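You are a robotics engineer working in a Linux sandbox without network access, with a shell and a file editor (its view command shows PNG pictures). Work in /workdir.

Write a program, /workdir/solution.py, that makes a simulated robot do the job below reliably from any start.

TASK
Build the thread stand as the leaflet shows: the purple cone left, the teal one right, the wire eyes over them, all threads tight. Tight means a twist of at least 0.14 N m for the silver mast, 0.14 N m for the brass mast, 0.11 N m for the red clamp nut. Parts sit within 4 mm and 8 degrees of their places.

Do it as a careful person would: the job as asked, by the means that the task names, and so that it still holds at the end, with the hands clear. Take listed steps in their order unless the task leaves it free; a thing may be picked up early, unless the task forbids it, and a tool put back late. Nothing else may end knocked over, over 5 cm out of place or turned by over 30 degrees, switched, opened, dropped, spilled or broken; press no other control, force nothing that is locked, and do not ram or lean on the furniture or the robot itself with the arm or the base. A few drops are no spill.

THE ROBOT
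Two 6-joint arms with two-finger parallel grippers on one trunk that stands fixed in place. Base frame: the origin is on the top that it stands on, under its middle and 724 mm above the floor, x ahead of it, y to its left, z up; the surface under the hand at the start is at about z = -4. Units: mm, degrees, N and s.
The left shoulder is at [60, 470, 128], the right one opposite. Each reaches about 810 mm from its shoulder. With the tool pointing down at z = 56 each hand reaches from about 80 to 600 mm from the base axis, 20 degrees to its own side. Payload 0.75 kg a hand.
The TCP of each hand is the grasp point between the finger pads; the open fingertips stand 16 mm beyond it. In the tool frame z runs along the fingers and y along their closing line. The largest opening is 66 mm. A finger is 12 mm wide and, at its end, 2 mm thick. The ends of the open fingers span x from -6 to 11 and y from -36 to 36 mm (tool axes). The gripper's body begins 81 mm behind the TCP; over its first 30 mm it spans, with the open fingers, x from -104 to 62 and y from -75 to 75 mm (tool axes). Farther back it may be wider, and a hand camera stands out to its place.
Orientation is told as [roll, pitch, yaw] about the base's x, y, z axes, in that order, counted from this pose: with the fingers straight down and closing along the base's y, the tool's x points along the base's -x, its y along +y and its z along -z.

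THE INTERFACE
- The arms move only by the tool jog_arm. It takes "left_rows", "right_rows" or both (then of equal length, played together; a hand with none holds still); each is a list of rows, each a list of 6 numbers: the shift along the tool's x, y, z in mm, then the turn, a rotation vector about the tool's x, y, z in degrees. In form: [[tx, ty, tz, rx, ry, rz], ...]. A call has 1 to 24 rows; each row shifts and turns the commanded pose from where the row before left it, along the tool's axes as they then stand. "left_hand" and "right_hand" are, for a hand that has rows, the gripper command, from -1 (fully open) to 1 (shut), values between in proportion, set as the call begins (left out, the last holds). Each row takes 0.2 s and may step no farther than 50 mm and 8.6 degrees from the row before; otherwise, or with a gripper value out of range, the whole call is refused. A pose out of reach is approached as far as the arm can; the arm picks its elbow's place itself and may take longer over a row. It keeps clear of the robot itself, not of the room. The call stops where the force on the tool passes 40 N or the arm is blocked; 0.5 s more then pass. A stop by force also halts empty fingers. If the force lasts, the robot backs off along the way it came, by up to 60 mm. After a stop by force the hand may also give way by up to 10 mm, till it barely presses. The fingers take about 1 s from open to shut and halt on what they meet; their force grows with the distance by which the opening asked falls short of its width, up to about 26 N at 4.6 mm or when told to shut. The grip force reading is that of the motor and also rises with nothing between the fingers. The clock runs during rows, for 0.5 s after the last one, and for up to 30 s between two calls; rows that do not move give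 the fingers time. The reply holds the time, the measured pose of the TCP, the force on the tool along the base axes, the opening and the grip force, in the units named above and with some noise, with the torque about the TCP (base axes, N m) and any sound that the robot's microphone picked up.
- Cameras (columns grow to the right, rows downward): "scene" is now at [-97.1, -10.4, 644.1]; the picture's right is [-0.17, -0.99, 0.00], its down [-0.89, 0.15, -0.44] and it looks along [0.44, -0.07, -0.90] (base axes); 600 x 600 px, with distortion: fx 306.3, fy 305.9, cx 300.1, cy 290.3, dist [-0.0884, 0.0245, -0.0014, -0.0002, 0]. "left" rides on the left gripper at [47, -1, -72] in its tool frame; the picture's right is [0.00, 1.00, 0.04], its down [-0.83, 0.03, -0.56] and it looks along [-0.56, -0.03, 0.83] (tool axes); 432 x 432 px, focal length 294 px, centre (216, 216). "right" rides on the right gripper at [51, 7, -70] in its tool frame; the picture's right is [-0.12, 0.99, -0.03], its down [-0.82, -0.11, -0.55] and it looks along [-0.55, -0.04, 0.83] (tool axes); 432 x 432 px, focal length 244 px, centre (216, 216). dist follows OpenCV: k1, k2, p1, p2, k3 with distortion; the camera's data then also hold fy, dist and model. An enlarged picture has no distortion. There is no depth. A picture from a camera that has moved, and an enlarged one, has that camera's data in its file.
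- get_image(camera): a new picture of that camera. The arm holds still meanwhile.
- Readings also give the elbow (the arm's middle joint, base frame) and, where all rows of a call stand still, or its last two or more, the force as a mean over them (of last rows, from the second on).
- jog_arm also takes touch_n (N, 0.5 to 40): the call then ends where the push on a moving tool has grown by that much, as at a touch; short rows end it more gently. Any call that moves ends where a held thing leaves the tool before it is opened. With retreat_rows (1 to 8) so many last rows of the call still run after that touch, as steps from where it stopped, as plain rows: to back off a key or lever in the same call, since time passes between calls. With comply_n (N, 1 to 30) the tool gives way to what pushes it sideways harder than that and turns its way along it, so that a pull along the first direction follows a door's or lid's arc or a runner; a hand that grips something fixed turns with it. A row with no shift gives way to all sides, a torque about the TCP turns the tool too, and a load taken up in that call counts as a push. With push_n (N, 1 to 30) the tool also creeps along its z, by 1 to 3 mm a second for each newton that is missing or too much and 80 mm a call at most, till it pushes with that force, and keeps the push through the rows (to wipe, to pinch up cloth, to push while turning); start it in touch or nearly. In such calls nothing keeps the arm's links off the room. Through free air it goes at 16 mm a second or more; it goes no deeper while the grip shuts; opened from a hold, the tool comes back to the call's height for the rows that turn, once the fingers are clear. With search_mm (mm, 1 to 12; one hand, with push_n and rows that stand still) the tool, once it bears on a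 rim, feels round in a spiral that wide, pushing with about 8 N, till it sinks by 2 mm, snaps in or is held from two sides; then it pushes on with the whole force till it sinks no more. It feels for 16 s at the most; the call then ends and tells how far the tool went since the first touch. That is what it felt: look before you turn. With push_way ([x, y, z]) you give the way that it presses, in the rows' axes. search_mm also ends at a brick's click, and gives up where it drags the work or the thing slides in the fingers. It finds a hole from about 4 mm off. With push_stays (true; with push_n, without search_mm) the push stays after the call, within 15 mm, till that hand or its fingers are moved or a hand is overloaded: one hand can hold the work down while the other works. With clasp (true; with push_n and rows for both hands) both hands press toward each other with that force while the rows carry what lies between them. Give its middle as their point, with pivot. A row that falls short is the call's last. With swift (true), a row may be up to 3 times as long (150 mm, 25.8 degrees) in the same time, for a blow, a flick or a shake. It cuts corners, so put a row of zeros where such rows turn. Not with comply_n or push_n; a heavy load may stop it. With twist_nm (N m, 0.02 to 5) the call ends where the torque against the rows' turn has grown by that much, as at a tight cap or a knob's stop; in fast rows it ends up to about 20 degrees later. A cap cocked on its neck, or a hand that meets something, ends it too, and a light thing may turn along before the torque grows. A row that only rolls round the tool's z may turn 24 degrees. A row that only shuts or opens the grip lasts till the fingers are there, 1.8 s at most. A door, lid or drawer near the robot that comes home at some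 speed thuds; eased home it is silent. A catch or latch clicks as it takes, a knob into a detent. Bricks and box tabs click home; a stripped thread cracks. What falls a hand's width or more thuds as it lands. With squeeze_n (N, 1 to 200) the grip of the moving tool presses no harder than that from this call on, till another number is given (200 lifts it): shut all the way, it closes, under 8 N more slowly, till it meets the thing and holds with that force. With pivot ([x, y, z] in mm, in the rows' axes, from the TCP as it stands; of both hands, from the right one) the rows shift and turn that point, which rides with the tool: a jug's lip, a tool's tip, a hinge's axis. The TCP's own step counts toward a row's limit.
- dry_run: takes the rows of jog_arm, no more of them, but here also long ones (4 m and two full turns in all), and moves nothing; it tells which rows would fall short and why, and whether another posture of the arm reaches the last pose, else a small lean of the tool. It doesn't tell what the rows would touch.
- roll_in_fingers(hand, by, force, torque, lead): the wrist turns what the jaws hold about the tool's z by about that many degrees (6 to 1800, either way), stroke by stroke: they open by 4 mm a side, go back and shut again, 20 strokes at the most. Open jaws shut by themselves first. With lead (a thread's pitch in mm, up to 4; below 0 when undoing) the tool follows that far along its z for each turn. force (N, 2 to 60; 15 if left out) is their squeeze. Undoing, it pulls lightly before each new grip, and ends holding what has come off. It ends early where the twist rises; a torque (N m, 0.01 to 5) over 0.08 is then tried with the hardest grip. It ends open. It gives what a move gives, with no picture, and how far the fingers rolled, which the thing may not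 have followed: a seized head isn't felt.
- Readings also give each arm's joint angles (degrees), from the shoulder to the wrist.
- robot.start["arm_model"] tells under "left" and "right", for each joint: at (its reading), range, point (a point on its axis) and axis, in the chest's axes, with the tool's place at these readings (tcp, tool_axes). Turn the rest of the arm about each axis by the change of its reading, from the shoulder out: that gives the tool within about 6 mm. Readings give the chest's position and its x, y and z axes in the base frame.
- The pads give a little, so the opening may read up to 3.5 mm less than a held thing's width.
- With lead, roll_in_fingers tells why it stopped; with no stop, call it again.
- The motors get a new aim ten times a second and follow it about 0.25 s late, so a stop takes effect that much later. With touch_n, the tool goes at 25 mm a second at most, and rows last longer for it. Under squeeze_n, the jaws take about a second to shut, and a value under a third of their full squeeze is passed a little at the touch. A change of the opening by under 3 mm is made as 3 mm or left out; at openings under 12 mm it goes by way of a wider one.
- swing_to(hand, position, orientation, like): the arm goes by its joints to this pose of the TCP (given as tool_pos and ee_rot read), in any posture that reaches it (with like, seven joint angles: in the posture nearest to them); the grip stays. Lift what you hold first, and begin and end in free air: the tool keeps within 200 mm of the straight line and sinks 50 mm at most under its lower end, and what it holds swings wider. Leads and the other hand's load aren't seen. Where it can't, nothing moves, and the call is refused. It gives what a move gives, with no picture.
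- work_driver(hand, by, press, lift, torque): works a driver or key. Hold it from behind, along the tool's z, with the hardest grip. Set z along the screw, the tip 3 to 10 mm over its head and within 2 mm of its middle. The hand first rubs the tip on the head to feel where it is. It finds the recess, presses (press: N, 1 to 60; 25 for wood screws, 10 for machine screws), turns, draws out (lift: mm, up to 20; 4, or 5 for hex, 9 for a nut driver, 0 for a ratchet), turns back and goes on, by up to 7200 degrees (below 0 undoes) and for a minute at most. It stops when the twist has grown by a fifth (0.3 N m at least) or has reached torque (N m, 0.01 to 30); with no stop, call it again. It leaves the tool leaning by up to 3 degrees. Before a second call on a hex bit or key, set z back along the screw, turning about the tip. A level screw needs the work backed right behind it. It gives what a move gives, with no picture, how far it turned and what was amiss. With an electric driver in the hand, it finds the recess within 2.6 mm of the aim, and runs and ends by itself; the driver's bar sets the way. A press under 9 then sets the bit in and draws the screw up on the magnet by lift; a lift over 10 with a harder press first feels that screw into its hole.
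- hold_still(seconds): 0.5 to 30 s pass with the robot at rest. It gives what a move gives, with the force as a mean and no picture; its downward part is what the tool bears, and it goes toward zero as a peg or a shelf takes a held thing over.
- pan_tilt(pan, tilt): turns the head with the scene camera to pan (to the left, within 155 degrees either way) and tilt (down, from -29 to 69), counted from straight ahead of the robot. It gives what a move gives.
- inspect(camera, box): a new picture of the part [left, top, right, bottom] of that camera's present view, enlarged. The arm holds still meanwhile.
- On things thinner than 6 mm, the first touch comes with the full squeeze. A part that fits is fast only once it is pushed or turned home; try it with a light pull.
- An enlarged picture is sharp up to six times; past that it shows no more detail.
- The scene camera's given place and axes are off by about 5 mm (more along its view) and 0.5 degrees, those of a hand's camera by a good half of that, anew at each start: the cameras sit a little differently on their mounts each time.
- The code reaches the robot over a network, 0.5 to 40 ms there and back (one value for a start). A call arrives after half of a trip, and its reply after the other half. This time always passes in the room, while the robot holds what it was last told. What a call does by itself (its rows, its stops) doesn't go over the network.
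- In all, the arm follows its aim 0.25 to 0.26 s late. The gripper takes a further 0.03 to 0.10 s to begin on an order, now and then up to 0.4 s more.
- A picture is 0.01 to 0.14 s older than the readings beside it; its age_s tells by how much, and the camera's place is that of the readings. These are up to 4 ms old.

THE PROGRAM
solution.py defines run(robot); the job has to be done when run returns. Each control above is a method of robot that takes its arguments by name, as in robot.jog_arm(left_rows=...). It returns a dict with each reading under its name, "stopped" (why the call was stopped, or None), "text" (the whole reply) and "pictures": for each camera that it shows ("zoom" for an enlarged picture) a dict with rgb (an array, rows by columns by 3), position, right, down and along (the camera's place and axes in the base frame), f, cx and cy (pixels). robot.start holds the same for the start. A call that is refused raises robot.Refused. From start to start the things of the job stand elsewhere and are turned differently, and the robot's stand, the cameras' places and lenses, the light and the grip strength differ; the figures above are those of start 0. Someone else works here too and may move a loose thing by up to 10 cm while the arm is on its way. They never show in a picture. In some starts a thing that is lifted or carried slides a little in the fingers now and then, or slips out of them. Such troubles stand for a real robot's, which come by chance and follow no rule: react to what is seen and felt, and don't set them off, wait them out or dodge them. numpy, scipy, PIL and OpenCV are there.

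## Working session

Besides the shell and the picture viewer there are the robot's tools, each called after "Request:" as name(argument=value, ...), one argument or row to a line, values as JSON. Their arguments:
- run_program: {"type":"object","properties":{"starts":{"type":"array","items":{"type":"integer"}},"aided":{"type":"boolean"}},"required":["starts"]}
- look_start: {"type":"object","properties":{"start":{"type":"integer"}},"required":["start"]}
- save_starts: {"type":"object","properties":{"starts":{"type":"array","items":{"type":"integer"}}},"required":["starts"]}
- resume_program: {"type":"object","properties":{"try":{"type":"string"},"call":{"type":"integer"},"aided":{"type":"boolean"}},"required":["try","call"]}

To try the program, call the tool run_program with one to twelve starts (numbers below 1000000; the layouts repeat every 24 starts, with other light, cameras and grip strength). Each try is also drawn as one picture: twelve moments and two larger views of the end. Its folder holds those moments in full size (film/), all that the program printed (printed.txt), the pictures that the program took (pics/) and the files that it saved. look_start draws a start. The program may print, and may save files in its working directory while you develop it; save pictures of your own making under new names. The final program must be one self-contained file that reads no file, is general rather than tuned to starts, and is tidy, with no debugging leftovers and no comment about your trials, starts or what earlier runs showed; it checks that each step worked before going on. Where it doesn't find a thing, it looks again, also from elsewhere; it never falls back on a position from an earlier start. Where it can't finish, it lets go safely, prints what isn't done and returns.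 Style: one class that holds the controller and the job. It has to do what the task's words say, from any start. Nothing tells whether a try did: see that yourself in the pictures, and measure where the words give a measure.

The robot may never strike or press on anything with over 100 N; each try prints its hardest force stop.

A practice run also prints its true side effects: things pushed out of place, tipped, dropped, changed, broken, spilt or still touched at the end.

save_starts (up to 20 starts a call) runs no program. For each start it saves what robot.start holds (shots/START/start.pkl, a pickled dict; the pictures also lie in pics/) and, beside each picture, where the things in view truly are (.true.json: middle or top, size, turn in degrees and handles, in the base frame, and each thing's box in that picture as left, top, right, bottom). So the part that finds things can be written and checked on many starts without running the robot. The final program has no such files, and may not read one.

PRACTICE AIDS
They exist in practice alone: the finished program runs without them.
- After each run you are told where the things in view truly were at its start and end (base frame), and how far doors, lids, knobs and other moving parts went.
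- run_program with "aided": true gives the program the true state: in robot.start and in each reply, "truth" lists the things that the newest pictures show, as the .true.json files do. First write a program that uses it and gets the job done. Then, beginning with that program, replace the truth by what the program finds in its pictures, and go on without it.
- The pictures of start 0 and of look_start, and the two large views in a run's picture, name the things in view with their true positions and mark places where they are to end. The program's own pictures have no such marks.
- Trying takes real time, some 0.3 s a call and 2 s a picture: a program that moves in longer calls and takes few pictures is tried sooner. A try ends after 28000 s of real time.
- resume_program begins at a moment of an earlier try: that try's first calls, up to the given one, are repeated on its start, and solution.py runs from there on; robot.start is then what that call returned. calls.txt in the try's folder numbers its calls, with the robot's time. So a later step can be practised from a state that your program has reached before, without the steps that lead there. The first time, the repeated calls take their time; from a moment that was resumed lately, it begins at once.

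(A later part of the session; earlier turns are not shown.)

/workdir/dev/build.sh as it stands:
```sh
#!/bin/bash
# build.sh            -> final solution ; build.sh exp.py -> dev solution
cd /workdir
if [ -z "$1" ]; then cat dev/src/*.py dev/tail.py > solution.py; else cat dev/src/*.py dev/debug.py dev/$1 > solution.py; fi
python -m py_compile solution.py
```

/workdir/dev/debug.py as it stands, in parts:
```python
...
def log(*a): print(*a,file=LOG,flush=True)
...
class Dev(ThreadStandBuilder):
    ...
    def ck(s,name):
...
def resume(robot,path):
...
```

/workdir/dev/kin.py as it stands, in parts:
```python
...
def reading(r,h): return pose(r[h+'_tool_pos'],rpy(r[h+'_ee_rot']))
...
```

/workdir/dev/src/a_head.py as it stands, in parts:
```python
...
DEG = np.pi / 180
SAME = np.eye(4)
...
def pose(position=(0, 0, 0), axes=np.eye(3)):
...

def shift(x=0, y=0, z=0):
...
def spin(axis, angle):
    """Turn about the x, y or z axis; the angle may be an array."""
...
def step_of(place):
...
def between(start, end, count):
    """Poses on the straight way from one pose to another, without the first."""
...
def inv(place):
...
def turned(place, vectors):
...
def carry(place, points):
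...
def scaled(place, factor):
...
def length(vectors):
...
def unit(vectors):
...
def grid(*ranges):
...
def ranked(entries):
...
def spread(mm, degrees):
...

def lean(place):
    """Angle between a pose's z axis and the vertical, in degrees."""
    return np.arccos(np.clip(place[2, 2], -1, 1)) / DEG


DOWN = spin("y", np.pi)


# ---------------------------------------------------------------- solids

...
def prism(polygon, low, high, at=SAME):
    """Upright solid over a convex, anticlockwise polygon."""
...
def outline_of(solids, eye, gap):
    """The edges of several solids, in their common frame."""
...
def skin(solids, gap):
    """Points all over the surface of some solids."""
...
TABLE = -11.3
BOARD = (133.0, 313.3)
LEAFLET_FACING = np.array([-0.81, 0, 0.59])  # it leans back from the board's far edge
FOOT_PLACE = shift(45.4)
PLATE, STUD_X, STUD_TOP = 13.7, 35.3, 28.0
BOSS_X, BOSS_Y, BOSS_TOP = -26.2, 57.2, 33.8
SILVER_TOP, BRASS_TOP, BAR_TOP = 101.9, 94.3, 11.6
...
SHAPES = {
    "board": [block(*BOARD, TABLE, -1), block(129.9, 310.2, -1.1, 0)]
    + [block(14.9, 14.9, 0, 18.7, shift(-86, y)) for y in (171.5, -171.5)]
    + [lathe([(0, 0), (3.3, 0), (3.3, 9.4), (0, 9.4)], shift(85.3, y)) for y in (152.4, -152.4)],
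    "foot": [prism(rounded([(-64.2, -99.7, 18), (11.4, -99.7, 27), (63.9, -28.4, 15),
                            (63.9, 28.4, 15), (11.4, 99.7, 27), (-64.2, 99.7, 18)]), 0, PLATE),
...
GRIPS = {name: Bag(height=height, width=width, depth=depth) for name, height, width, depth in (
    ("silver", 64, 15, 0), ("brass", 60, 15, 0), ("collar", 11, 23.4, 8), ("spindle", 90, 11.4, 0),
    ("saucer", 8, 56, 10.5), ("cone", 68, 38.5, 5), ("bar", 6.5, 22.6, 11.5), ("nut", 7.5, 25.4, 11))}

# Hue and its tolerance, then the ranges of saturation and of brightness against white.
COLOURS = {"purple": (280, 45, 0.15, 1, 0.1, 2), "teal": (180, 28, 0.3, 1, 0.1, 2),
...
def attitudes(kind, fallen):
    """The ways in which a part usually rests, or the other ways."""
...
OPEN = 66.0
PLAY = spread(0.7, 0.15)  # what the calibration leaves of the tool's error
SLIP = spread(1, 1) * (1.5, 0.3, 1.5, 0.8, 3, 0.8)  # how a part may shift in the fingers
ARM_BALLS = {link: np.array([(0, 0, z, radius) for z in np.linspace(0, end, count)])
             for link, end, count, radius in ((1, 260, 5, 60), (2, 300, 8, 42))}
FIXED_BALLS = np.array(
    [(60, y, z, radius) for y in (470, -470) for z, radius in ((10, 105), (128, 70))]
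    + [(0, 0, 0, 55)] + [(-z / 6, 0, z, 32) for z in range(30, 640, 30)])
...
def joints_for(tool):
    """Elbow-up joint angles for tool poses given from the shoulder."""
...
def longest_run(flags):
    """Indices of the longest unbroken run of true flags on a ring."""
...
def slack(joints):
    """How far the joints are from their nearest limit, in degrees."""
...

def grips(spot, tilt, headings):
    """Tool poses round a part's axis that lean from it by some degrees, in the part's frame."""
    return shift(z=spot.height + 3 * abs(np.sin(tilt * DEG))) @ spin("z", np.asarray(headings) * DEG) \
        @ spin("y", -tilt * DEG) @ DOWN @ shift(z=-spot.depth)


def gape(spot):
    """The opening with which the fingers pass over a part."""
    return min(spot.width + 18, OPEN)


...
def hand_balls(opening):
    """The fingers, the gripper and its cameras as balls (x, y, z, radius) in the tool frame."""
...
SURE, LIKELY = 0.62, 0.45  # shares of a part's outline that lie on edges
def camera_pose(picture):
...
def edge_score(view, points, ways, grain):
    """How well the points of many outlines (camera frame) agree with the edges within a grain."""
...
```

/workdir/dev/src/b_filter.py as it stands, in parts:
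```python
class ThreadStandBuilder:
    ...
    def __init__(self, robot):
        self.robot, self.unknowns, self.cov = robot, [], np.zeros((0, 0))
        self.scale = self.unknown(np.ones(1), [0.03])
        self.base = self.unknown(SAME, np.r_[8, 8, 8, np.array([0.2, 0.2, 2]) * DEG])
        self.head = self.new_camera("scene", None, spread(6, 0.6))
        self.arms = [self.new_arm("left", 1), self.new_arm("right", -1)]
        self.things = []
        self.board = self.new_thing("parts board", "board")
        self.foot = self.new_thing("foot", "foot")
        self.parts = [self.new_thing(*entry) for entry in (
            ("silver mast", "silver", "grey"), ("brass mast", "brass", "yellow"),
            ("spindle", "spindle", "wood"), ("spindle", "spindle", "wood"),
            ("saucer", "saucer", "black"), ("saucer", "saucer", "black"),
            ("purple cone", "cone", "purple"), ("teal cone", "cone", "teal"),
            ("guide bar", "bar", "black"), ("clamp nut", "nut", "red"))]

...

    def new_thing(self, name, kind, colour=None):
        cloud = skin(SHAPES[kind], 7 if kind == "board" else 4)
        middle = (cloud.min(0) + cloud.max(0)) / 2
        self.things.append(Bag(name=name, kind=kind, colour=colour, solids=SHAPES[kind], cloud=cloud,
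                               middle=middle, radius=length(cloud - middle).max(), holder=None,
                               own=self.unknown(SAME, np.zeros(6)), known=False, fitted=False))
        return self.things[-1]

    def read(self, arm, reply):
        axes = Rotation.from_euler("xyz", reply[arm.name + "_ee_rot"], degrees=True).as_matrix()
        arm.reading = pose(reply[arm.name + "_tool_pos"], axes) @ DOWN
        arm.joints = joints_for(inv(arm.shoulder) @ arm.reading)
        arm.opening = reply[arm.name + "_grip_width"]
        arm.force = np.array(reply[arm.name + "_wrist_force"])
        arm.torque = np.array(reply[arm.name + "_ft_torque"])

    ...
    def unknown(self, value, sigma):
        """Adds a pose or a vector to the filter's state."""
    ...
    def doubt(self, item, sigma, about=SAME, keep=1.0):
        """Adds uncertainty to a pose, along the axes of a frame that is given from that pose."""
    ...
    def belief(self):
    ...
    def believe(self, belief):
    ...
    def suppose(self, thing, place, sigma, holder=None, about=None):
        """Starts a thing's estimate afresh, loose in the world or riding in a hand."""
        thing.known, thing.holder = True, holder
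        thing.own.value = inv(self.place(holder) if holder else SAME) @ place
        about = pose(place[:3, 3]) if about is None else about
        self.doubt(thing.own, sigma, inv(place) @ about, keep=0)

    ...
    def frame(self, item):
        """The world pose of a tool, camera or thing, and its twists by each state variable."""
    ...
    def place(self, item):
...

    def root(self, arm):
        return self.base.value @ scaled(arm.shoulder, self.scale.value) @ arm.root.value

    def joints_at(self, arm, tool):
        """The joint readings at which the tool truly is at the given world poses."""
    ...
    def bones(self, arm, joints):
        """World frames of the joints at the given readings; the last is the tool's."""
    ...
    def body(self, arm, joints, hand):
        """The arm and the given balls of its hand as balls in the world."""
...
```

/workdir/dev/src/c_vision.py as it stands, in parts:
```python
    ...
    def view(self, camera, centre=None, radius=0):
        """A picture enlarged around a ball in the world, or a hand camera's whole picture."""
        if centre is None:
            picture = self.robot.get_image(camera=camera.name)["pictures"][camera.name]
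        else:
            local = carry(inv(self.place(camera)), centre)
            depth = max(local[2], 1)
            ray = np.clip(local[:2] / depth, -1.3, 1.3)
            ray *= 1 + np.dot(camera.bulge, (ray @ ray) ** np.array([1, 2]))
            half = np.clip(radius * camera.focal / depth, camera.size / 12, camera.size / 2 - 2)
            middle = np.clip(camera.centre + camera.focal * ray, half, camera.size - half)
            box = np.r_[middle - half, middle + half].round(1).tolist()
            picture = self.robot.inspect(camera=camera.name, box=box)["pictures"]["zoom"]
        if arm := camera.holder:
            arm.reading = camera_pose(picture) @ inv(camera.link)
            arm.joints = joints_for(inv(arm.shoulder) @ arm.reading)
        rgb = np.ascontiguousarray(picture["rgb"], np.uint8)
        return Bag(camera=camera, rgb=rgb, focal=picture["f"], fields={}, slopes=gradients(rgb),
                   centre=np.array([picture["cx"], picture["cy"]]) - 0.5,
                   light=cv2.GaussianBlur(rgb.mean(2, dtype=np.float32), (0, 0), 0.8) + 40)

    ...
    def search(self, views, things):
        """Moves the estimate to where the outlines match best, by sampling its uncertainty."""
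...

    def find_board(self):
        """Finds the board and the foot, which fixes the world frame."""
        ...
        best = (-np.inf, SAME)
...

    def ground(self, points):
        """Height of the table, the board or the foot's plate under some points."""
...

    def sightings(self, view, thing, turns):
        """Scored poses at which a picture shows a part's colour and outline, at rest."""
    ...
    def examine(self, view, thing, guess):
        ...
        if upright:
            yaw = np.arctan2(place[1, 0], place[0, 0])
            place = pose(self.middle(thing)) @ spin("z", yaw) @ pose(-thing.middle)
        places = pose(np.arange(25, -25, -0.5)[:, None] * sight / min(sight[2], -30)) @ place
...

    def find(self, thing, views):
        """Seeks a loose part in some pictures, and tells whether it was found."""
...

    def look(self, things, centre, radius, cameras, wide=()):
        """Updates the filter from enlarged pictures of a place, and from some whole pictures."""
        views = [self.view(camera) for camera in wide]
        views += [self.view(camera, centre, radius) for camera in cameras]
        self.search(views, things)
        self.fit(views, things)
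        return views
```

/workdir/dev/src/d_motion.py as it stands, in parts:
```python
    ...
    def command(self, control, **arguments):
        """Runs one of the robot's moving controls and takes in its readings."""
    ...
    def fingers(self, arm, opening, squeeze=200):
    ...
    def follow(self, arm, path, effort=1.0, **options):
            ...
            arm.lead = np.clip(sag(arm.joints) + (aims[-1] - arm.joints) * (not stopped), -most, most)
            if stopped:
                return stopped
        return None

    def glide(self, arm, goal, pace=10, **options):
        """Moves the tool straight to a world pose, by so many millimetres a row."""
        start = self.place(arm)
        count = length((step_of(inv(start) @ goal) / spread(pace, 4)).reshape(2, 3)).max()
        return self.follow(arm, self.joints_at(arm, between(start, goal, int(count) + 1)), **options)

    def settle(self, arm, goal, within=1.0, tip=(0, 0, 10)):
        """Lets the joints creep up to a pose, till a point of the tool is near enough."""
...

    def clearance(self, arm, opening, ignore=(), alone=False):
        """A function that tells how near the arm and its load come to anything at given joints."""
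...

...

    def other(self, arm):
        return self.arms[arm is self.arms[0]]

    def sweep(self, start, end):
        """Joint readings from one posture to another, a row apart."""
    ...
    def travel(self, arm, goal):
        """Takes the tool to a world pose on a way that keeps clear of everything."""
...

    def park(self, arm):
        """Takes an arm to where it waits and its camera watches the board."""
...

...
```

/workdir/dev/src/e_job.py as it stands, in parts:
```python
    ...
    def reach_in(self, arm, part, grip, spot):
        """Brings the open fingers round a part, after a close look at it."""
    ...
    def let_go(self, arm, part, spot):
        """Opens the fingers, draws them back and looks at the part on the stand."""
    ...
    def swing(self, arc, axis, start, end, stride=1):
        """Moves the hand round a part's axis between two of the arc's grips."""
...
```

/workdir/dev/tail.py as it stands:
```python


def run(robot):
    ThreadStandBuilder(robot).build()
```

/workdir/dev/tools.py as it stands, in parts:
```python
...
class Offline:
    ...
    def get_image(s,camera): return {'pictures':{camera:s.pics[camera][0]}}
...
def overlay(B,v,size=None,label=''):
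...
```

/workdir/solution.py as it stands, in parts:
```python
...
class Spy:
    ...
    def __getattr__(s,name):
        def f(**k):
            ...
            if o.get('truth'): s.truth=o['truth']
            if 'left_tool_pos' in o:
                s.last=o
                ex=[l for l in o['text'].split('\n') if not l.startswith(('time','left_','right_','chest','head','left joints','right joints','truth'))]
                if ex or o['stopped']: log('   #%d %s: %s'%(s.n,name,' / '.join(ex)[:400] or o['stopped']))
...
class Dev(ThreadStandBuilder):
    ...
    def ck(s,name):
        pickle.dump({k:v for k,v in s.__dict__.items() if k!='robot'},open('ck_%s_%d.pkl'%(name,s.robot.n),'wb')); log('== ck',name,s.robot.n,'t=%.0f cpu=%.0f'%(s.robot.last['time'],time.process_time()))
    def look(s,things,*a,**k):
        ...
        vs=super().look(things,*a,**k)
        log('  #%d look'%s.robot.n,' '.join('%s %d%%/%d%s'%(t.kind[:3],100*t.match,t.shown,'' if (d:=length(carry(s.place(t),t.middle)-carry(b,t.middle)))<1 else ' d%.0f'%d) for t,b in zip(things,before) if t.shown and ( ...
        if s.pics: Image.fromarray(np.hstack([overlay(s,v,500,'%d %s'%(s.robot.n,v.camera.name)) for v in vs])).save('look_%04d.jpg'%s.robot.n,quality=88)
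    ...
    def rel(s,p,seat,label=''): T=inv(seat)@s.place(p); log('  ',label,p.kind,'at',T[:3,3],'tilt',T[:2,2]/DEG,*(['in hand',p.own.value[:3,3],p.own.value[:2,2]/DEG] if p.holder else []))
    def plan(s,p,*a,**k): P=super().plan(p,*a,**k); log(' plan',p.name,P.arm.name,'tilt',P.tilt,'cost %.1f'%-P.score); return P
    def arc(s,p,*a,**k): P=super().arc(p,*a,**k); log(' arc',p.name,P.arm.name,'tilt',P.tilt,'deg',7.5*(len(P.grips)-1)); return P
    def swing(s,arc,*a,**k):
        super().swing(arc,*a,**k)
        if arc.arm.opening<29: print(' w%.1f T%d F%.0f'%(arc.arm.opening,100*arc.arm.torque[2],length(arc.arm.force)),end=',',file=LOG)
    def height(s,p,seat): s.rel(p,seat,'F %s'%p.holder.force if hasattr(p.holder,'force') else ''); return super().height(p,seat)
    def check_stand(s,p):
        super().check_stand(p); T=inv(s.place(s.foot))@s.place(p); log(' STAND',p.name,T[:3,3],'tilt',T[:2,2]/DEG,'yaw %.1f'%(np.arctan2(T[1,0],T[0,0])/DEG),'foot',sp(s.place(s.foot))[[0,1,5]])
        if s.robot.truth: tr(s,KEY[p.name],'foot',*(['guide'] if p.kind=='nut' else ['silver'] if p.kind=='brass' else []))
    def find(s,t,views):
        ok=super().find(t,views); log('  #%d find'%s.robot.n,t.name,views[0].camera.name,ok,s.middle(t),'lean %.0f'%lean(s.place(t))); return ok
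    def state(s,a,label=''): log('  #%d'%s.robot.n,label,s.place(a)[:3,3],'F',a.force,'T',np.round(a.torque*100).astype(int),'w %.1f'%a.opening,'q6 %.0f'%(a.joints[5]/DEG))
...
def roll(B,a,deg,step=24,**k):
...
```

View /workdir/start0/pics/000_scene.png

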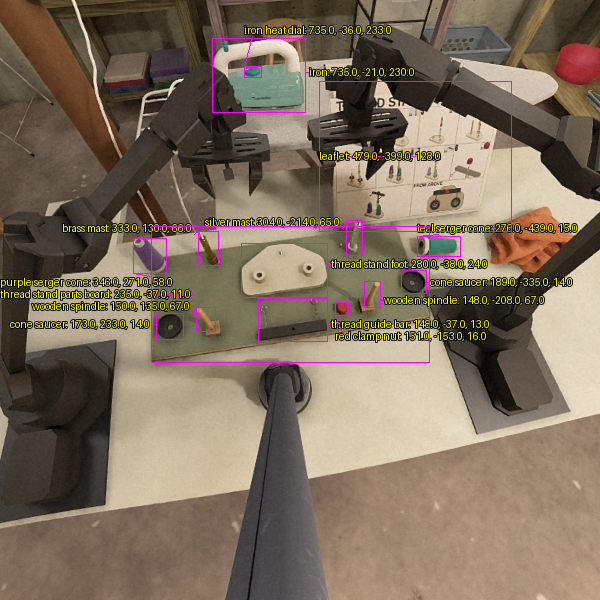

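View /workdir/runs/018_start0/look_0860.jpg

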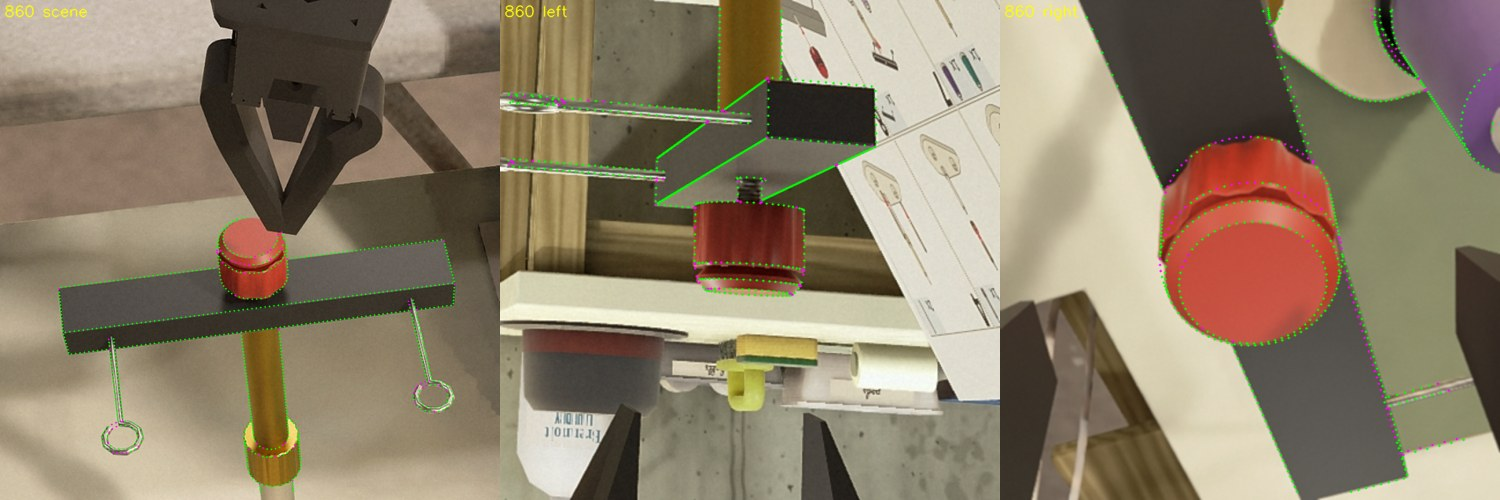

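View /workdir/runs/018_start0/look_1061.jpg

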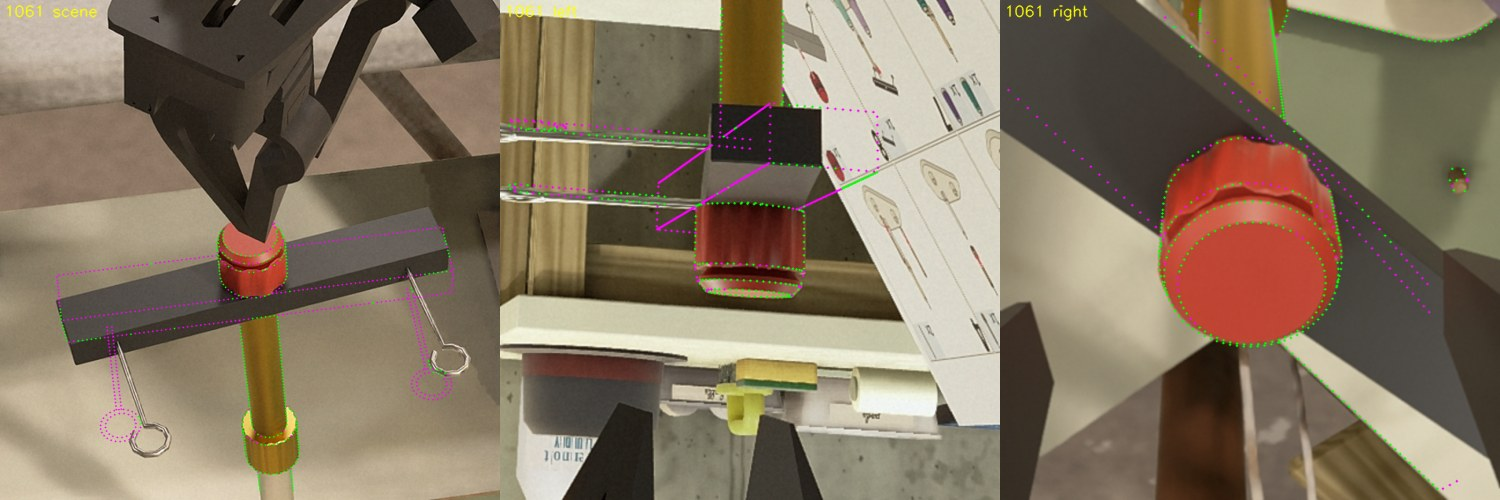

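```bash
cd /workdir && cat > dev/x5.py <<'EOF'
def Y(B,l):
    B.robot.get_image(camera='scene'); T={k:t for k in ('guide','red clamp','foot','brass') for t in B.robot.truth or [] if k in t['name']}
    log(l,'bar',T['guide']['yaw'],'nut',T.get('red clamp',{}).get('yaw'),T.get('red clamp',{}).get('centre'),'brass',T.get('brass',{}).get('yaw'),'foot',T['foot']['yaw'],T['foot']['tilt'])
def run(robot):
    B=resume(robot,'018_start0/ck_nut'); part=B.parts[9]; spot=GRIPS['nut']
    arc=B.arc(part,spot,(0,10,20,30,40)); a=arc.arm
    B.reach_in(a,part,arc.grips[arc.door],spot); Y(B,'in')
    axis,at,last=B.place(part),arc.door,len(arc.grips)-1
    for k in range(15):
        B.swing(arc,axis,at,0,1); Y(B,'back')
        B.settle(a,axis@arc.grips[0],1.5)
        B.fingers(a,0,8 if k<13 else 200); k<4 and Y(B,'shut')
        B.swing(arc,axis,0,last,1); Y(B,'fwd')
        B.fingers(a,gape(spot)); k<4 and Y(B,'open')
        at=last; axis=axis@shift(z=-.35)
    B.swing(arc,axis,at,arc.door,1); B.let_go(a,part,spot); B.ck('nd')
EOF
dev/build.sh x5.py
```

```text
(no output)
```

Request:
resume_program(
  try="018_start0",
  call=861,
  aided=true,
)

```text
start 0: the program crashed; ended at 1221 s after 135 calls; force stops 0; side effects: ts knob is still touched; picture: runs/019_start0/film.png
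truly, at the start (base frame, mm): thread guide bar middle [148.0, -37.0, 13.0], turned 90.0 degrees; wooden spindle middle [150.0, 135.0, 67.0], turned 101.0 degrees; cone saucer middle [173.0, 233.0, 14.0], turned 70.0 degrees; purple serger cone middle [346.0, 271.0, 58.0], turned -178.0 degrees; wooden spindle middle [148.0, -208.0, 67.0], turned -121.0 degrees; cone saucer middle [189.0, -335.0, 14.0], turned 56.0 degrees; teal serger cone middle [276.0, -439.0, 15.0], turned 159.0 degrees; silver mast middle [304.0, -214.0, 65.0], turned 180.0 degrees; brass mast middle [333.0, 130.0, 66.0], turned -40.0 degrees; red clamp nut middle [151.0, -153.0, 16.0], turned 109.0 degrees; thread stand foot middle [280.0, -38.0, 24.0], turned -90.0 degrees; thread stand parts board middle [235.0, -37.0, 11.0], turned -90.0 degrees; leaflet middle [479.0, -399.0, 128.0], turned -90.0 degrees; iron heat dial middle [735.0, -36.0, 233.0], turned to 0.0 degrees (shut 0.0, open 270.0); iron middle [735.0, -21.0, 230.0], turned -90.0 degrees
truly, at the end (base frame, mm): thread guide bar middle [294.0, -38.0, 227.0], turned -85.0 degrees; wooden spindle middle [256.0, 21.0, 83.0], turned 86.0 degrees; cone saucer middle [255.0, 20.0, 49.0], turned 26.0 degrees; purple serger cone middle [256.0, 22.0, 97.0], turned 130.0 degrees; wooden spindle middle [255.0, -94.0, 84.0], turned -105.0 degrees; cone saucer middle [255.0, -94.0, 50.0], turned 3.0 degrees; teal serger cone middle [257.0, -94.0, 98.0], turned 94.0 degrees; silver mast middle [318.0, -37.0, 81.0], turned 95.0 degrees; brass mast middle [320.0, -35.0, 185.0], turned -162.0 degrees; red clamp nut middle [321.0, -34.0, 241.0], turned -3.0 degrees; thread stand foot middle [281.0, -37.0, 25.0], turned -90.0 degrees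; thread stand parts board middle [235.0, -37.0, 11.0], turned -90.0 degrees; iron heat dial middle [735.0, -36.0, 233.0], turned to 0.0 degrees (shut 0.0, open 270.0); iron middle [735.0, -21.0, 230.0], turned -90.0 degrees; leaflet middle [479.0, -399.0, 128.0], turned -90.0 degrees
truly, parts that move: iron heat dial turns from 0 (shut) to 270 (open) degrees: 0 at the start, 0 to 0 on the way, 0 at the end
Traceback (most recent call last):
  File "solution.py", line 1350, in run
    B.swing(arc,axis,0,last,1); Y(B,'fwd')
    ~~~~~~~^^^^^^^^^^^^^^^^^^^
  File "solution.py", line 1315, in swing
    super().swing(arc,*a,**k)
    ~~~~~~~~~~~~~^^^^^^^^^^^^
  File "solution.py", line 1213, in swing
    raise RuntimeError(f"the {arc.arm.name} arm was stopped: {stopped}")
RuntimeError: the right arm was stopped: stopped in row 19 (right hand): the held thing left the tool; the commanded pose is now the measured one
```

```bash
cd /workdir; cut -c1-200 runs/019_start0/log.txt
```

```text
 arc clamp nut right tilt 10 deg 165.0
  #865 look boa 85%/150 sil 60%/52 bra 86%/283 sau 51%/61 con 87%/129 bar 92%/808 nut 78%/473 | arms 0.1 0.3
in bar -90.0 nut 148.0 [316.0, -38.0, 247.0] brass -161.0 foot -90.0 0
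back bar -90.0 nut 148.0 [316.0, -38.0, 247.0] brass -161.0 foot -90.0 0
shut bar -90.0 nut 148.0 [316.0, -38.0, 247.0] brass -161.0 foot -90.0 0
 w23.5 T13 F7,fwd bar -90.0 nut -4.0 [316.0, -38.0, 247.0] brass -161.0 foot -90.0 0
open bar -90.0 nut -4.0 [316.0, -38.0, 247.0] brass -161.0 foot -90.0 0
back bar -90.0 nut -4.0 [316.0, -38.0, 247.0] brass -161.0 foot -90.0 0
shut bar -90.0 nut -4.0 [316.0, -38.0, 247.0] brass -161.0 foot -90.0 0
 w25.0 T12 F10,fwd bar -90.0 nut -170.0 [316.0, -37.0, 246.0] brass -161.0 foot -90.0 0
open bar -90.0 nut -170.0 [316.0, -38.0, 246.0] brass -161.0 foot -90.0 0
back bar -90.0 nut -170.0 [316.0, -38.0, 246.0] brass -161.0 foot -90.0 0
shut bar -90.0 nut -170.0 [316.0, -38.0, 246.0] brass -161.0 foot -90.0 0
 w25.0 T13 F9,fwd bar -90.0 nut 28.0 [316.0, -38.0, 246.0] brass -161.0 foot -90.0 0
open bar -90.0 nut 28.0 [316.0, -38.0, 246.0] brass -161.0 foot -90.0 0
back bar -90.0 nut 28.0 [316.0, -38.0, 246.0] brass -161.0 foot -90.0 0
shut bar -90.0 nut 28.0 [316.0, -38.0, 246.0] brass -161.0 foot -90.0 0
 w23.4 T10 F10,fwd bar -90.0 nut -137.0 [316.0, -37.0, 245.0] brass -161.0 foot -90.0 0
open bar -90.0 nut -137.0 [316.0, -38.0, 245.0] brass -161.0 foot -90.0 0
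back bar -90.0 nut -137.0 [316.0, -38.0, 245.0] brass -161.0 foot -90.0 0
 w25.1 T12 F8,fwd bar -90.0 nut 57.0 [316.0, -38.0, 245.0] brass -161.0 foot -90.0 0
back bar -90.0 nut 57.0 [316.0, -38.0, 245.0] brass -161.0 foot -90.0 0
 w23.4 T11 F9,fwd bar -90.0 nut -94.0 [316.0, -38.0, 245.0] brass -161.0 foot -90.0 0
back bar -90.0 nut -94.0 [316.0, -38.0, 245.0] brass -161.0 foot -90.0 0
 w25.0 T10 F11,fwd bar -90.0 nut 100.0 [316.0, -37.0, 244.0] brass -161.0 foot -90.0 0
back bar -90.0 nut 100.0 [316.0, -38.0, 244.0] brass -161.0 foot -90.0 0
 w25.0 T10 F11,fwd bar -90.0 nut -63.0 [316.0, -38.0, 244.0] brass -161.0 foot -90.0 0
back bar -89.0 nut -63.0 [316.0, -38.0, 244.0] brass -161.0 foot -90.0 0
 w23.4 T11 F12,fwd bar -89.0 nut 133.0 [316.0, -38.0, 243.0] brass -161.0 foot -90.0 0
back bar -89.0 nut 133.0 [316.0, -38.0, 243.0] brass -161.0 foot -90.0 0
 w25.0 T10 F12,fwd bar -89.0 nut -33.0 [316.0, -38.0, 243.0] brass -161.0 foot -90.0 0
back bar -89.0 nut -33.0 [316.0, -38.0, 243.0] brass -161.0 foot -90.0 0
 w23.4 T10 F10,fwd bar -89.0 nut 175.0 [316.0, -38.0, 242.0] brass -161.0 foot -90.0 0
back bar -89.0 nut 175.0 [316.0, -38.0, 242.0] brass -161.0 foot -90.0 0
 w24.8 T7 F8,fwd bar -89.0 nut 9.0 [316.0, -38.0, 242.0] brass -162.0 foot -90.0 0
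back bar -85.0 nut 9.0 [316.0, -38.0, 242.0] brass -161.0 foot -90.0 0
 w25.1 T5 F1,fwd bar -85.0 nut -154.0 [316.0, -37.0, 242.0] brass -162.0 foot -90.0 0
back bar -85.0 nut -154.0 [316.0, -38.0, 242.0] brass -161.0 foot -90.0 0
 w22.9 T11 F10,fwd bar -85.0 nut 42.0 [316.0, -38.0, 241.0] brass -162.0 foot -90.0 0
back bar -85.0 nut 42.0 [316.0, -38.0, 241.0] brass -161.0 foot -90.0 0
   #996 jog_arm: stopped in row 19 (right hand): the held thing left the tool; the commanded pose is now the measured one
```

```bash
cd /workdir && grep -B1 STAND runs/018_start0/log.txt | grep -v '^--' | cut -c1-170 | head -26; cat dev/tools.py dev/load.py dev/t3.sh dev/t3.py | cut -c1-220
```

```text
  #109 look boa 95%/260 sil 79%/633 | arms 0.2 0.3
 STAND silver mast [35.9  0.2 19.7] tilt [-0.1 -0.2] yaw 20.3 foot [45.7 -0.2  0.1]
  #168 look boa 94%/249 sil 79%/633 | arms 0.1 0.2
 STAND silver mast [36.   0.2 16. ] tilt [-0.2 -0.2] yaw 20.3 foot [45.9 -0.1  0.2]
  #217 look boa 77%/198 sil 75%/662 | arms 0.2 0.2
 STAND silver mast [35.9  0.  15.7] tilt [-0.2 -0.1] yaw 20.1 foot [46.1 -0.1  0.2]
  #277 look boa 90%/194 sil 78%/209 bra 86%/677 | arms 0.1 0.1
 STAND brass mast [ 35.7   0.  122.8] tilt [-0.1 -0. ] yaw -20.1 foot [46.  -0.1  0.1]
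  #354 look boa 92%/177 sil 77%/248 bra 87%/663 | arms 0.1 0.1
 STAND brass mast [ 35.8  -0.1 118.9] tilt [-0.1 -0.1] yaw -20.3 foot [46.  -0.   0.3]
  #404 look boa 83%/195 sil 81%/211 bra 81%/683 | arms 0.1 0.1
 STAND brass mast [ 35.7  -0.  118.8] tilt [ 0.  -0.1] yaw -20.7 foot [46.1 -0.1  0.2]
  #458 look boa 82%/134 sil 77%/259 bra 86%/178 spi 92%/375 | arms 0.2 0.1
 STAND spindle [-26.4  56.9  15.3] tilt [-0.1  0.1] yaw -9.3 foot [45.9  0.1  0.2]
  #536 look boa 87%/128 sil 78%/271 bra 85%/202 spi 92%/191 spi 92%/337 | arms 0.1 0.1
 STAND spindle [-26.1 -57.   15.5] tilt [-0.1 -0.2] yaw 11.9 foot [45.9 -0.   0.2]
  #595 look boa 83%/99 sil 81%/384 bra 92%/74 spi 94%/273 spi 93%/238 sau 86%/828 | arms 0.1 0.2
 STAND saucer [-25.8  56.5  33.9] tilt [-0.2  0.2] yaw -31.1 foot [45.8  0.   0.2]
  #652 look boa 81%/96 sil 77%/384 bra 90%/119 spi 93%/200 spi 91%/293 sau 85%/867 sau 77%/677 | arms 0.1 0.1
 STAND saucer [-26.  -56.8  34. ] tilt [-0.3  0.2] yaw -58.5 foot [45.9 -0.1  0.2]
  #710 look boa 85%/137 sil 80%/325 bra 87%/213 spi 51%/26 spi 93%/166 sau 80%/282 sau 84%/478 con 91%/711 | arms 0.1 0.1
 STAND purple cone [-26.9  58.1  37.9] tilt [-0.1  0.2] yaw -69.8 foot [45.9  0.1  0.2]
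  #760 look boa 85%/143 sil 81%/299 bra 88%/228 spi 62%/16 sau 87%/393 sau 77%/196 con 85%/476 con 89%/753 | arms 0.4 0.0
 STAND teal cone [-25.4 -57.3  38.1] tilt [-0.1  0. ] yaw 124.8 foot [45.8 -0.1  0.2]
  #811 look boa 69%/358 sil 86%/130 bra 86%/292 spi 50%/17 spi 64%/14 sau 45%/38 sau 57%/40 con 91%/270 con 87%/312 bar 87%/979 | arms 0.4 0.1
 STAND guide bar [ 36.6  -0.7 213.3] tilt [-0.6 -0. ] yaw 0.0 foot [45.8 -0.1  0.2]
# exec'd after the solution source: offline robot + overlays
import pickle,glob,sys,time
from PIL import Image
np.set_printoptions(precision=1,suppress=True,linewidth=200)
class Offline:
    class Refused(Exception): pass
    def __init__(s,f):
        st,r,s.truth,s.pics=pickle.load(open(f,'rb'))
        s.start=dict(r,pictures={c:s.pics[c][0] for c in s.pics}); s.n=0
        s.truth=s.truth+[t for t in st['truth'] if not any(t['name']==u['name'] and np.linalg.norm(np.subtract(t.get('centre',0),u.get('centre',0)))<120 for u in s.truth)]
    def get_image(s,camera): return {'pictures':{camera:s.pics[camera][0]}}
    def inspect(s,camera,box):
        s.n+=1
        p=s.pics[camera][0]; n=len(p['rgb']); k=n/(box[2]-box[0]); m=(np.array(box[:2])+box[2:])/2
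        ray=(m-[p['cx'],p['cy']])/p['f']; r0=ray.copy()
        for _ in range(8): ray=r0/(1+np.dot(p.get('dist',(0,0))[:2],(ray@ray)**np.array([1,2])))
        f=p['f']*k; c=n/2-f*ray; best=None
        srcs=sorted([z for z in s.pics[camera] if 'dist' not in z],key=lambda z:z['f'])
        def warp(z):
            a=f/z['f']; im=z['rgb'] if a>.8 else cv2.GaussianBlur(z['rgb'],(0,0),.4/a)
            M=np.array([[a,0,c[0]-.5-a*(z['cx']-.5)],[0,a,c[1]-.5-a*(z['cy']-.5)]])
            return cv2.warpAffine(im,M,(n,n),flags=cv2.INTER_CUBIC,borderMode=cv2.BORDER_REPLICATE).astype(np.float32),cv2.warpAffine(np.minimum(cv2.distanceTransform(np.pad(np.ones((n-2,n-2),np.uint8),1),cv2.DIST_C,3)/2
        out=warp(srcs[0])[0]
        for z in srcs[1:]:
            if z['f']>1.8*f: continue
            im,w=warp(z)
            if w.sum()>100: out+=w*(im*(out*w).sum((0,1))/(im*w).sum((0,1))-out)
        q={kk:v for kk,v in p.items() if kk not in('dist','fy')}; q.update(rgb=out.clip(0,255).astype(np.uint8),f=f,cx=c[0],cy=c[1])
        return {'pictures':{'zoom':q}}
def overlay(B,v,size=None,label=''):
    k=2; im=cv2.resize(v.rgb,None,fx=k,fy=k,interpolation=cv2.INTER_CUBIC)
    O=B.outlines([v],[t for t in B.things if t.known]); B.project(O)
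    for o in O:
        _,off,st,_,fine,_=measure(o,1); hit=(np.minimum(2*st,1)*(abs(off.T)<1.8*fine).T).max(1)
        for u,h in zip((pixels(v,o.local)+.5)*k-.5,hit): cv2.circle(im,tuple(int(x) for x in np.rint(u*8)),13,(0,255,0) if h>.5 else (255,0,255),-1,cv2.LINE_AA,3)
    if size: im=cv2.resize(im,(size,size),interpolation=cv2.INTER_AREA)
    cv2.putText(im,label,(4,16),0,.5,(255,255,0),1,cv2.LINE_AA)
    return im
def sheet(ims,cols,out='/workdir/pics/m.png'):
    ims=list(ims)
    while len(ims)%cols: ims.append(ims[0]*0)
    Image.fromarray(np.vstack([np.hstack(ims[i:i+cols]) for i in range(0,len(ims),cols)])).save(out)
def true_world(truth):
    "truth centres in the board frame, model units"
    b=[t for t in truth if 'stand foot' in t['name']][0]; k=b['size'][0]/200
    T=shift(b['centre'][0],b['centre'][1],b['foot_top_z'][0])@spin('z',(b['yaw']%180-90)*DEG)@shift(-45.2*k)
    return [(t['name'],carry(inv(T),t['centre'])/k,t.get('tilt'),t.get('yaw',0)-(b['yaw']%180-90)) for t in truth if 'centre' in t],k,T
KEY={'silver mast':'silver','brass mast':'brass','spindle':'spindle','saucer':'saucer','purple cone':'purple s','teal cone':'teal s','guide bar':'guide','clamp nut':'nut','foot':'foot','leaflet':'leaflet'}
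import glob,os
os.environ['OPENBLAS_NUM_THREADS']='1'
exec(compile(''.join(open(f).read() for f in sorted(glob.glob('/workdir/dev/src/*.py'))),'SRC','exec'))
exec(open('/workdir/dev/tools.py').read())
cd /workdir; python dev/t3.py 0 & python dev/t3.py 1; wait
python -c "
exec(open('/workdir/dev/load.py').read())
ims=sum([pickle.load(open('/tmp/ims%d.pkl'%i,'rb')) for i in (0,1)],[]); print(len(ims)); sheet(ims[:15],5)"
exec(open('/workdir/dev/load.py').read())
ims=[]
ex=ThreadStandBuilder.examine; log=[]
def ex2(s,c,t,g): ex(s,c,t,g); (id(c) not in [id(v) for v in vs]) and log.append(t.match)
ThreadStandBuilder.examine=ex2
for f in sorted(glob.glob('runs/010_start*/survey.pkl'))[int(sys.argv[1])::2]:
    R=Offline(f); t0=time.time(); B=ThreadStandBuilder(R); B.find_board(); tw,k,T=true_world(R.truth)
    vs=B.overview(); out=f[9:16]
    for i in (6,7,1,2,3,8,4,5,0,9):
        t=B.parts[i]; log.clear(); ok=B.find(t,vs); m=B.middle(t)
        e,tilt=min([(length(m-c),tilt) for n,c,tilt,yaw in tw if KEY[t.name] in n]+[(999,0)])
        bad=not ok or e>5 or abs(lean(B.place(t))-tilt)>7
        out+=' %s %s'%(t.kind[:3],'/'.join('%d'%(100*x) for x in log))+(' [e%.0f t%.0f/%d%s]'%(e,lean(B.place(t)),tilt,'' if ok else ' NO') if bad else '')
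        if bad: ims.append(overlay(B,B.view(B.head,m,t.radius+10),330,f[9:16]+t.name))
    print(out,'%.0fs'%(time.time()-t0),flush=True)
pickle.dump(ims,open('/tmp/ims%s.pkl'%sys.argv[1],'wb'))
```

```bash
cd /workdir && cp -r dev/src dev/src_v1 && python - <<'EOF'
import re
def sub(f,a,b,n=1):
    s=open(f).read(); assert s.count(a)>=1,(f,a); assert n==0 or s.count(a)==n,(f,a,s.count(a)); open(f,'w').write(s.replace(a,b))
def cut(f,a,b,new):
    s=open(f).read(); i=s.index(a); j=s.index(b,i) if b else len(s); open(f,'w').write(s[:i]+new+s[j:])
open('dev/ed.py','w').write('''def sub(f,a,b,n=1):
    f=F(f); s=open(f).read(); assert s.count(a)>=1,(f,a); assert n==0 or s.count(a)==n,(f,a,s.count(a)); open(f,'w').write(s.replace(a,b))
def cut(f,a,b,new):
    f=F(f); s=open(f).read(); i=s.index(a); j=s.index(b,i) if b else len(s); open(f,'w').write(s[:i]+new+s[j:])
def F(f):
    import glob
    return glob.glob('/workdir/dev/src/%s_*.py'%f)[0] if len(f)==1 else f
''')
exec(open('dev/ed.py').read())
sub('a','13.7, 35.3, 28.0','13.7, 35.6, 28.0')
sub('a','''# Hue and its tolerance''','''# What each part sits on and where; then, as heights over that place, where it starts to go on,
# where the hand lets it go and where its thread catches; last, how well it has to be aimed.
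SEATS = {name: Bag(on=on, at=np.array(at), entry=entry, release=release, thread=thread, aim=aim)
         for name, on, at, entry, release, thread, aim in (
             ("silver", "foot", (STUD_X, 0, PLATE + 2), 12.3, 2.5, 4, 0.8),
             ("brass", "silver", (0, 0, SILVER_TOP + 1.2), 12.6, 2.8, 4, 0.8),
             ("spindle", "foot", (BOSS_X, BOSS_Y, 15.4), 18.4, -1.5, 0, 1),
             ("saucer", "spindle", (0, 0, 18.6), 100.3, 0.8, 0, 1),
             ("cone", "spindle", (0, 0, 22.6), 96.3, 0, 0, 1.5),
             ("bar", "brass", (0, 0, BRASS_TOP), 23.4, 0, 0, 0.7),
             ("nut", "brass", (0, 0, BRASS_TOP + BAR_TOP), 11.8, 3, 6.4, 0.7))}
PITCH = 1.0

# Hue and its tolerance''')
cut('a','def grips(','def gape(','''def grips(spot, tilt, headings):
    """Tool poses round a part's axis that lean from it by some degrees, in the part's frame."""
    height = spot.height + np.copysign(3 * np.sin(tilt * DEG), np.cos(tilt * DEG))
    return shift(z=height) @ spin("z", np.asarray(headings) * DEG) @ spin("y", -tilt * DEG) \\
        @ DOWN @ shift(z=-spot.depth)


''')
sub('a','''SLIP = spread(1, 1)''','''PUSH = spread(1.5, 1) * (1, 1, 0, 0, 0, 1)  # how a thing may be pushed along the board
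SLIP = spread(1, 1)''')
# filter
sub('b','''self.base = self.unknown(SAME, np.r_[8, 8, 8, np.array([0.2, 0.2, 2]) * DEG])''','''self.base = self.unknown(SAME, np.zeros(6))''')
sub('b','''("purple cone", "cone", "purple"), ("teal cone", "cone", "teal"),''','''("purple cone", "cone", "purple", 1), ("teal cone", "cone", "teal", -1),''')
cut('b','    def new_thing(','    def read(','''    def new_thing(self, name, kind, colour=None, side=0):
        cloud = skin(SHAPES[kind], 7 if kind == "board" else 4)
        middle = (cloud.min(0) + cloud.max(0)) / 2
        self.things.append(Bag(
            name=name, kind=kind, colour=colour, side=side, solids=SHAPES[kind], cloud=cloud,
            middle=middle, radius=length(cloud - middle).max(), own=self.unknown(SAME, np.zeros(6)),
            holder=None, known=False, tight=False))
        return self.things[-1]

''')
sub('b','"""Starts a thing\'s estimate afresh, loose in the world or riding in a hand."""','"""Starts a thing\'s estimate afresh: loose, or riding in a hand or on the foot."""')
# vision
sub('c','''"""A picture enlarged around a ball in the world, or a hand camera's whole picture."""''','''"""A camera's whole picture, or one enlarged around a ball in the world."""''')
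sub('c','''            arm.joints = joints_for(inv(arm.shoulder) @ arm.reading)
''','''            arm.joints = joints_for(inv(arm.shoulder) @ arm.reading)
        else:
            camera.link = camera_pose(picture)
''')
cut('c','    def find_board(','    def ground(','''    def look(self, things, centre, radius, cameras, wide=()):
        """Updates the filter from enlarged pictures of a place, and from some whole pictures."""
        views = [self.view(camera) for camera in wide]
        views += [self.view(camera, centre, radius) for camera in cameras]
        self.search(views, things)
        self.fit(views, things)
        return views

    def track(self, views, thing, sigma, about=SAME):
        """Follows a thing that has shifted by some multiple of sigma, if that fits better."""
        for factor in (3, 7):
            before, match = self.belief(), thing.match
            self.doubt(thing.own, factor * sigma, about)
            self.search(views, [thing])
            self.fit(views, [thing])
            if thing.match < max(match + 0.04, LIKELY):
                self.believe(before)
                thing.match = match
            if thing.match > SURE:
                break

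    # ------------------------------------------------------------ finding

    def scan(self, view, solids, xs, ys, height):
        """The level pose, within some ranges, at which solids fit a picture's edges best."""
        camera, found = self.place(view.camera), []
        spots = grid(np.arange(*xs, 8), np.arange(*ys, 8), [height])
        points, ways = outline_of(solids, camera[:3, 3] - spots.mean(0), 25)
        for yaw in np.arange(-60, 60, 2) * DEG:
            places = pose(spots) @ spin("z", yaw)
            seen = inv(camera) @ places
            scores = edge_score(view, carry(seen, points), turned(seen, ways), 6).sum(1)
            found.append(Bag(score=scores.max(), place=places[scores.argmax()]))
        return ranked(found)[0].place

    def find_board(self):
        """Seeks the board, which fixes the world frame, and the foot; tells whether both show."""
        both, self.base.value = [self.board, self.foot], SAME
        view = self.view(self.head, (240, 0, 0), 560)
        plates = [self.board.solids[0], prism(self.foot.solids[0].corners, 0, PLATE, FOOT_PLACE)]
        self.base.value = inv(self.scan(view, plates, (100, 450), (-240, 240), 7))
        self.doubt(self.base, spread(8, 2) * (1, 1, 1, 0.1, 0.1, 1), keep=0)
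        self.suppose(self.board, SAME, np.zeros(6))
        self.suppose(self.foot, FOOT_PLACE, PUSH)
        self.search([view], both)
        self.fit([view], both, (12, 8, 4))
        self.fit([self.view(self.head, (0, y, 0), 170) for y in (0, 190, -190)], both)
        if self.foot.match < 0.3:
            view = self.view(self.head, FOOT_PLACE[:3, 3], 250)
            place = self.scan(view, self.foot.solids, (-70, 160), (-120, 120), 0)
            self.suppose(self.foot, place, 3 * PUSH)
            self.fit([view], [self.foot], (8, 4, 2))
        return min(self.board.match, self.foot.match) >= 0.3

''')
cut('c','    def find(self',None,'''    def guesses(self, thing, views, fallen):
        """The three poses, clear of the other parts, at which some pictures show a part best."""
        others = cKDTree(np.vstack([self.cloud(other) for other in self.parts
                                    if other.known and other is not thing] + [(0, 0, 1e4)]))
        before, turns, picks = self.belief(), attitudes(thing.kind, fallen), []
        for guess in ranked(sum((self.sightings(view, thing, turns) for view in views), [])):
            guess.place = pose(guess.middle) @ guess.turn @ pose(-thing.middle)
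            if len(picks) < 16 and all(length(guess.middle - pick.middle) > 12
                                       or lean(inv(guess.turn) @ pick.turn) > 18 for pick in picks):
                if np.median(others.query(carry(guess.place, thing.cloud[::9]))[0]) > 5:
                    picks.append(guess)
        for pick in picks:
            self.examine(pick.view, thing, pick.place)
            pick.score, pick.place = thing.match * min(thing.shown / 30, 1), self.place(thing)
            self.believe(before)
        return ranked(picks)[:3]

    def find(self, thing, views, least=LIKELY):
        """Seeks a loose part where it last was, then in some pictures; tells whether it shows."""
        last = [Bag(score=1, place=self.place(thing), view=views[0])] if thing.known else []
        before, best = self.belief(), Bag(score=least, belief=None)
        for fallen in (None, False, True):
            for pick in last if fallen is None else self.guesses(thing, views, fallen):
                if pick.score > best.score - 0.15:
                    middle = carry(pick.place, thing.middle)
                    close = self.view(pick.view.camera, middle, thing.radius + 25)
                    self.examine(close, thing, pick.place)
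                    if thing.shown > 30 and thing.match > best.score:
                        best = Bag(score=thing.match, belief=self.belief())
                    self.believe(before)
            if best.score > SURE:
                break
        thing.known, thing.holder = best.belief is not None, None
        self.believe(best.belief or before)
        return thing.known

    def overview(self, camera):
        """Enlarged pictures that cover as much of the table as a camera sees."""
        centres = grid((-110, 90), (360, 120, -120, -360), [30])
        if camera.holder:
            centres = centres[np.argsort(-unit(carry(inv(self.place(camera)), centres))[:, 2])[:4]]
        return [self.view(camera, centre, 185) for centre in centres]
''')
sub('b','''    def root(self, arm):''','''    def cloud(self, thing):
        return carry(self.place(thing), thing.cloud)

    def root(self, arm):''')
# motion
sub('d','''            if stopped:
                return stopped
''','''            if (part := self.load(arm)) and arm.opening < 0.4 * GRIPS[part.kind].width:
                part.known, part.holder = False, None
                raise RuntimeError(f"the {part.name} has left the fingers")
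            if stopped:
                return stopped
''')
sub('d','''        """Moves the tool straight to a world pose, by so many millimetres a row."""''','''        """Moves the tool straight toward a world pose, as far as it reaches, at mm a row."""''')
sub('d','''        return self.follow(arm, self.joints_at(arm, between(start, goal, int(count) + 1)), **options)
''','''        path = self.joints_at(arm, between(start, goal, int(count) + 1))
        if (able := np.logical_and.accumulate(slack(path) > -7)).any():
            self.follow(arm, path[able])
''')
sub('d','def glide(self, arm, goal, pace=10, **options):','def glide(self, arm, goal, pace=10):')
cut('d','    def clearance(','    def other(','''    def clearance(self, arm, opening, ignore=None, alone=False):
        """A function that tells how near the arm and its load come to anything at given joints."""
        hand, load, other = hand_balls(opening), self.load(arm), self.other(arm)
        if load and load is not ignore:
            cloud = carry(load.own.value, skin(load.solids, 12)) / self.scale.value
            hand = np.vstack([hand, np.c_[cloud, np.ones(len(cloud))]])
        tree = cKDTree(self.obstacles(ignore))
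        fixed = FIXED_BALLS * self.scale.value
        robot = np.vstack([
            self.body(other, other.rest if alone else other.joints, hand_balls(other.opening)),
            np.c_[carry(self.base.value, fixed[:, :3]), fixed[:, 3]]])

        def gaps(joints):
            balls = self.body(arm, joints, hand)[..., len(ARM_BALLS[1]):, :]
            centres, radii = balls[..., :3], balls[..., 3]
            to_things = tree.query(centres, distance_upper_bound=80)[0]
            to_ground = centres[..., 2] - self.ground(centres)
            to_robot = (cdist(centres.reshape(-1, 3), robot[:, :3]) - robot[:, 3]).min(1)
            to_leaflet = (centres - (BOARD[0], 0, TABLE)) @ LEAFLET_FACING + 50 * (radii < 15)
            nearest = np.min([to_things, to_ground, to_robot.reshape(radii.shape), to_leaflet], 0)
            return (nearest - radii - np.clip(radii - 9, -4, 6)).min(-1)
        return gaps

    def obstacles(self, ignore):
        return np.vstack([self.cloud(thing) for thing in self.standing() if thing is not ignore])

''')
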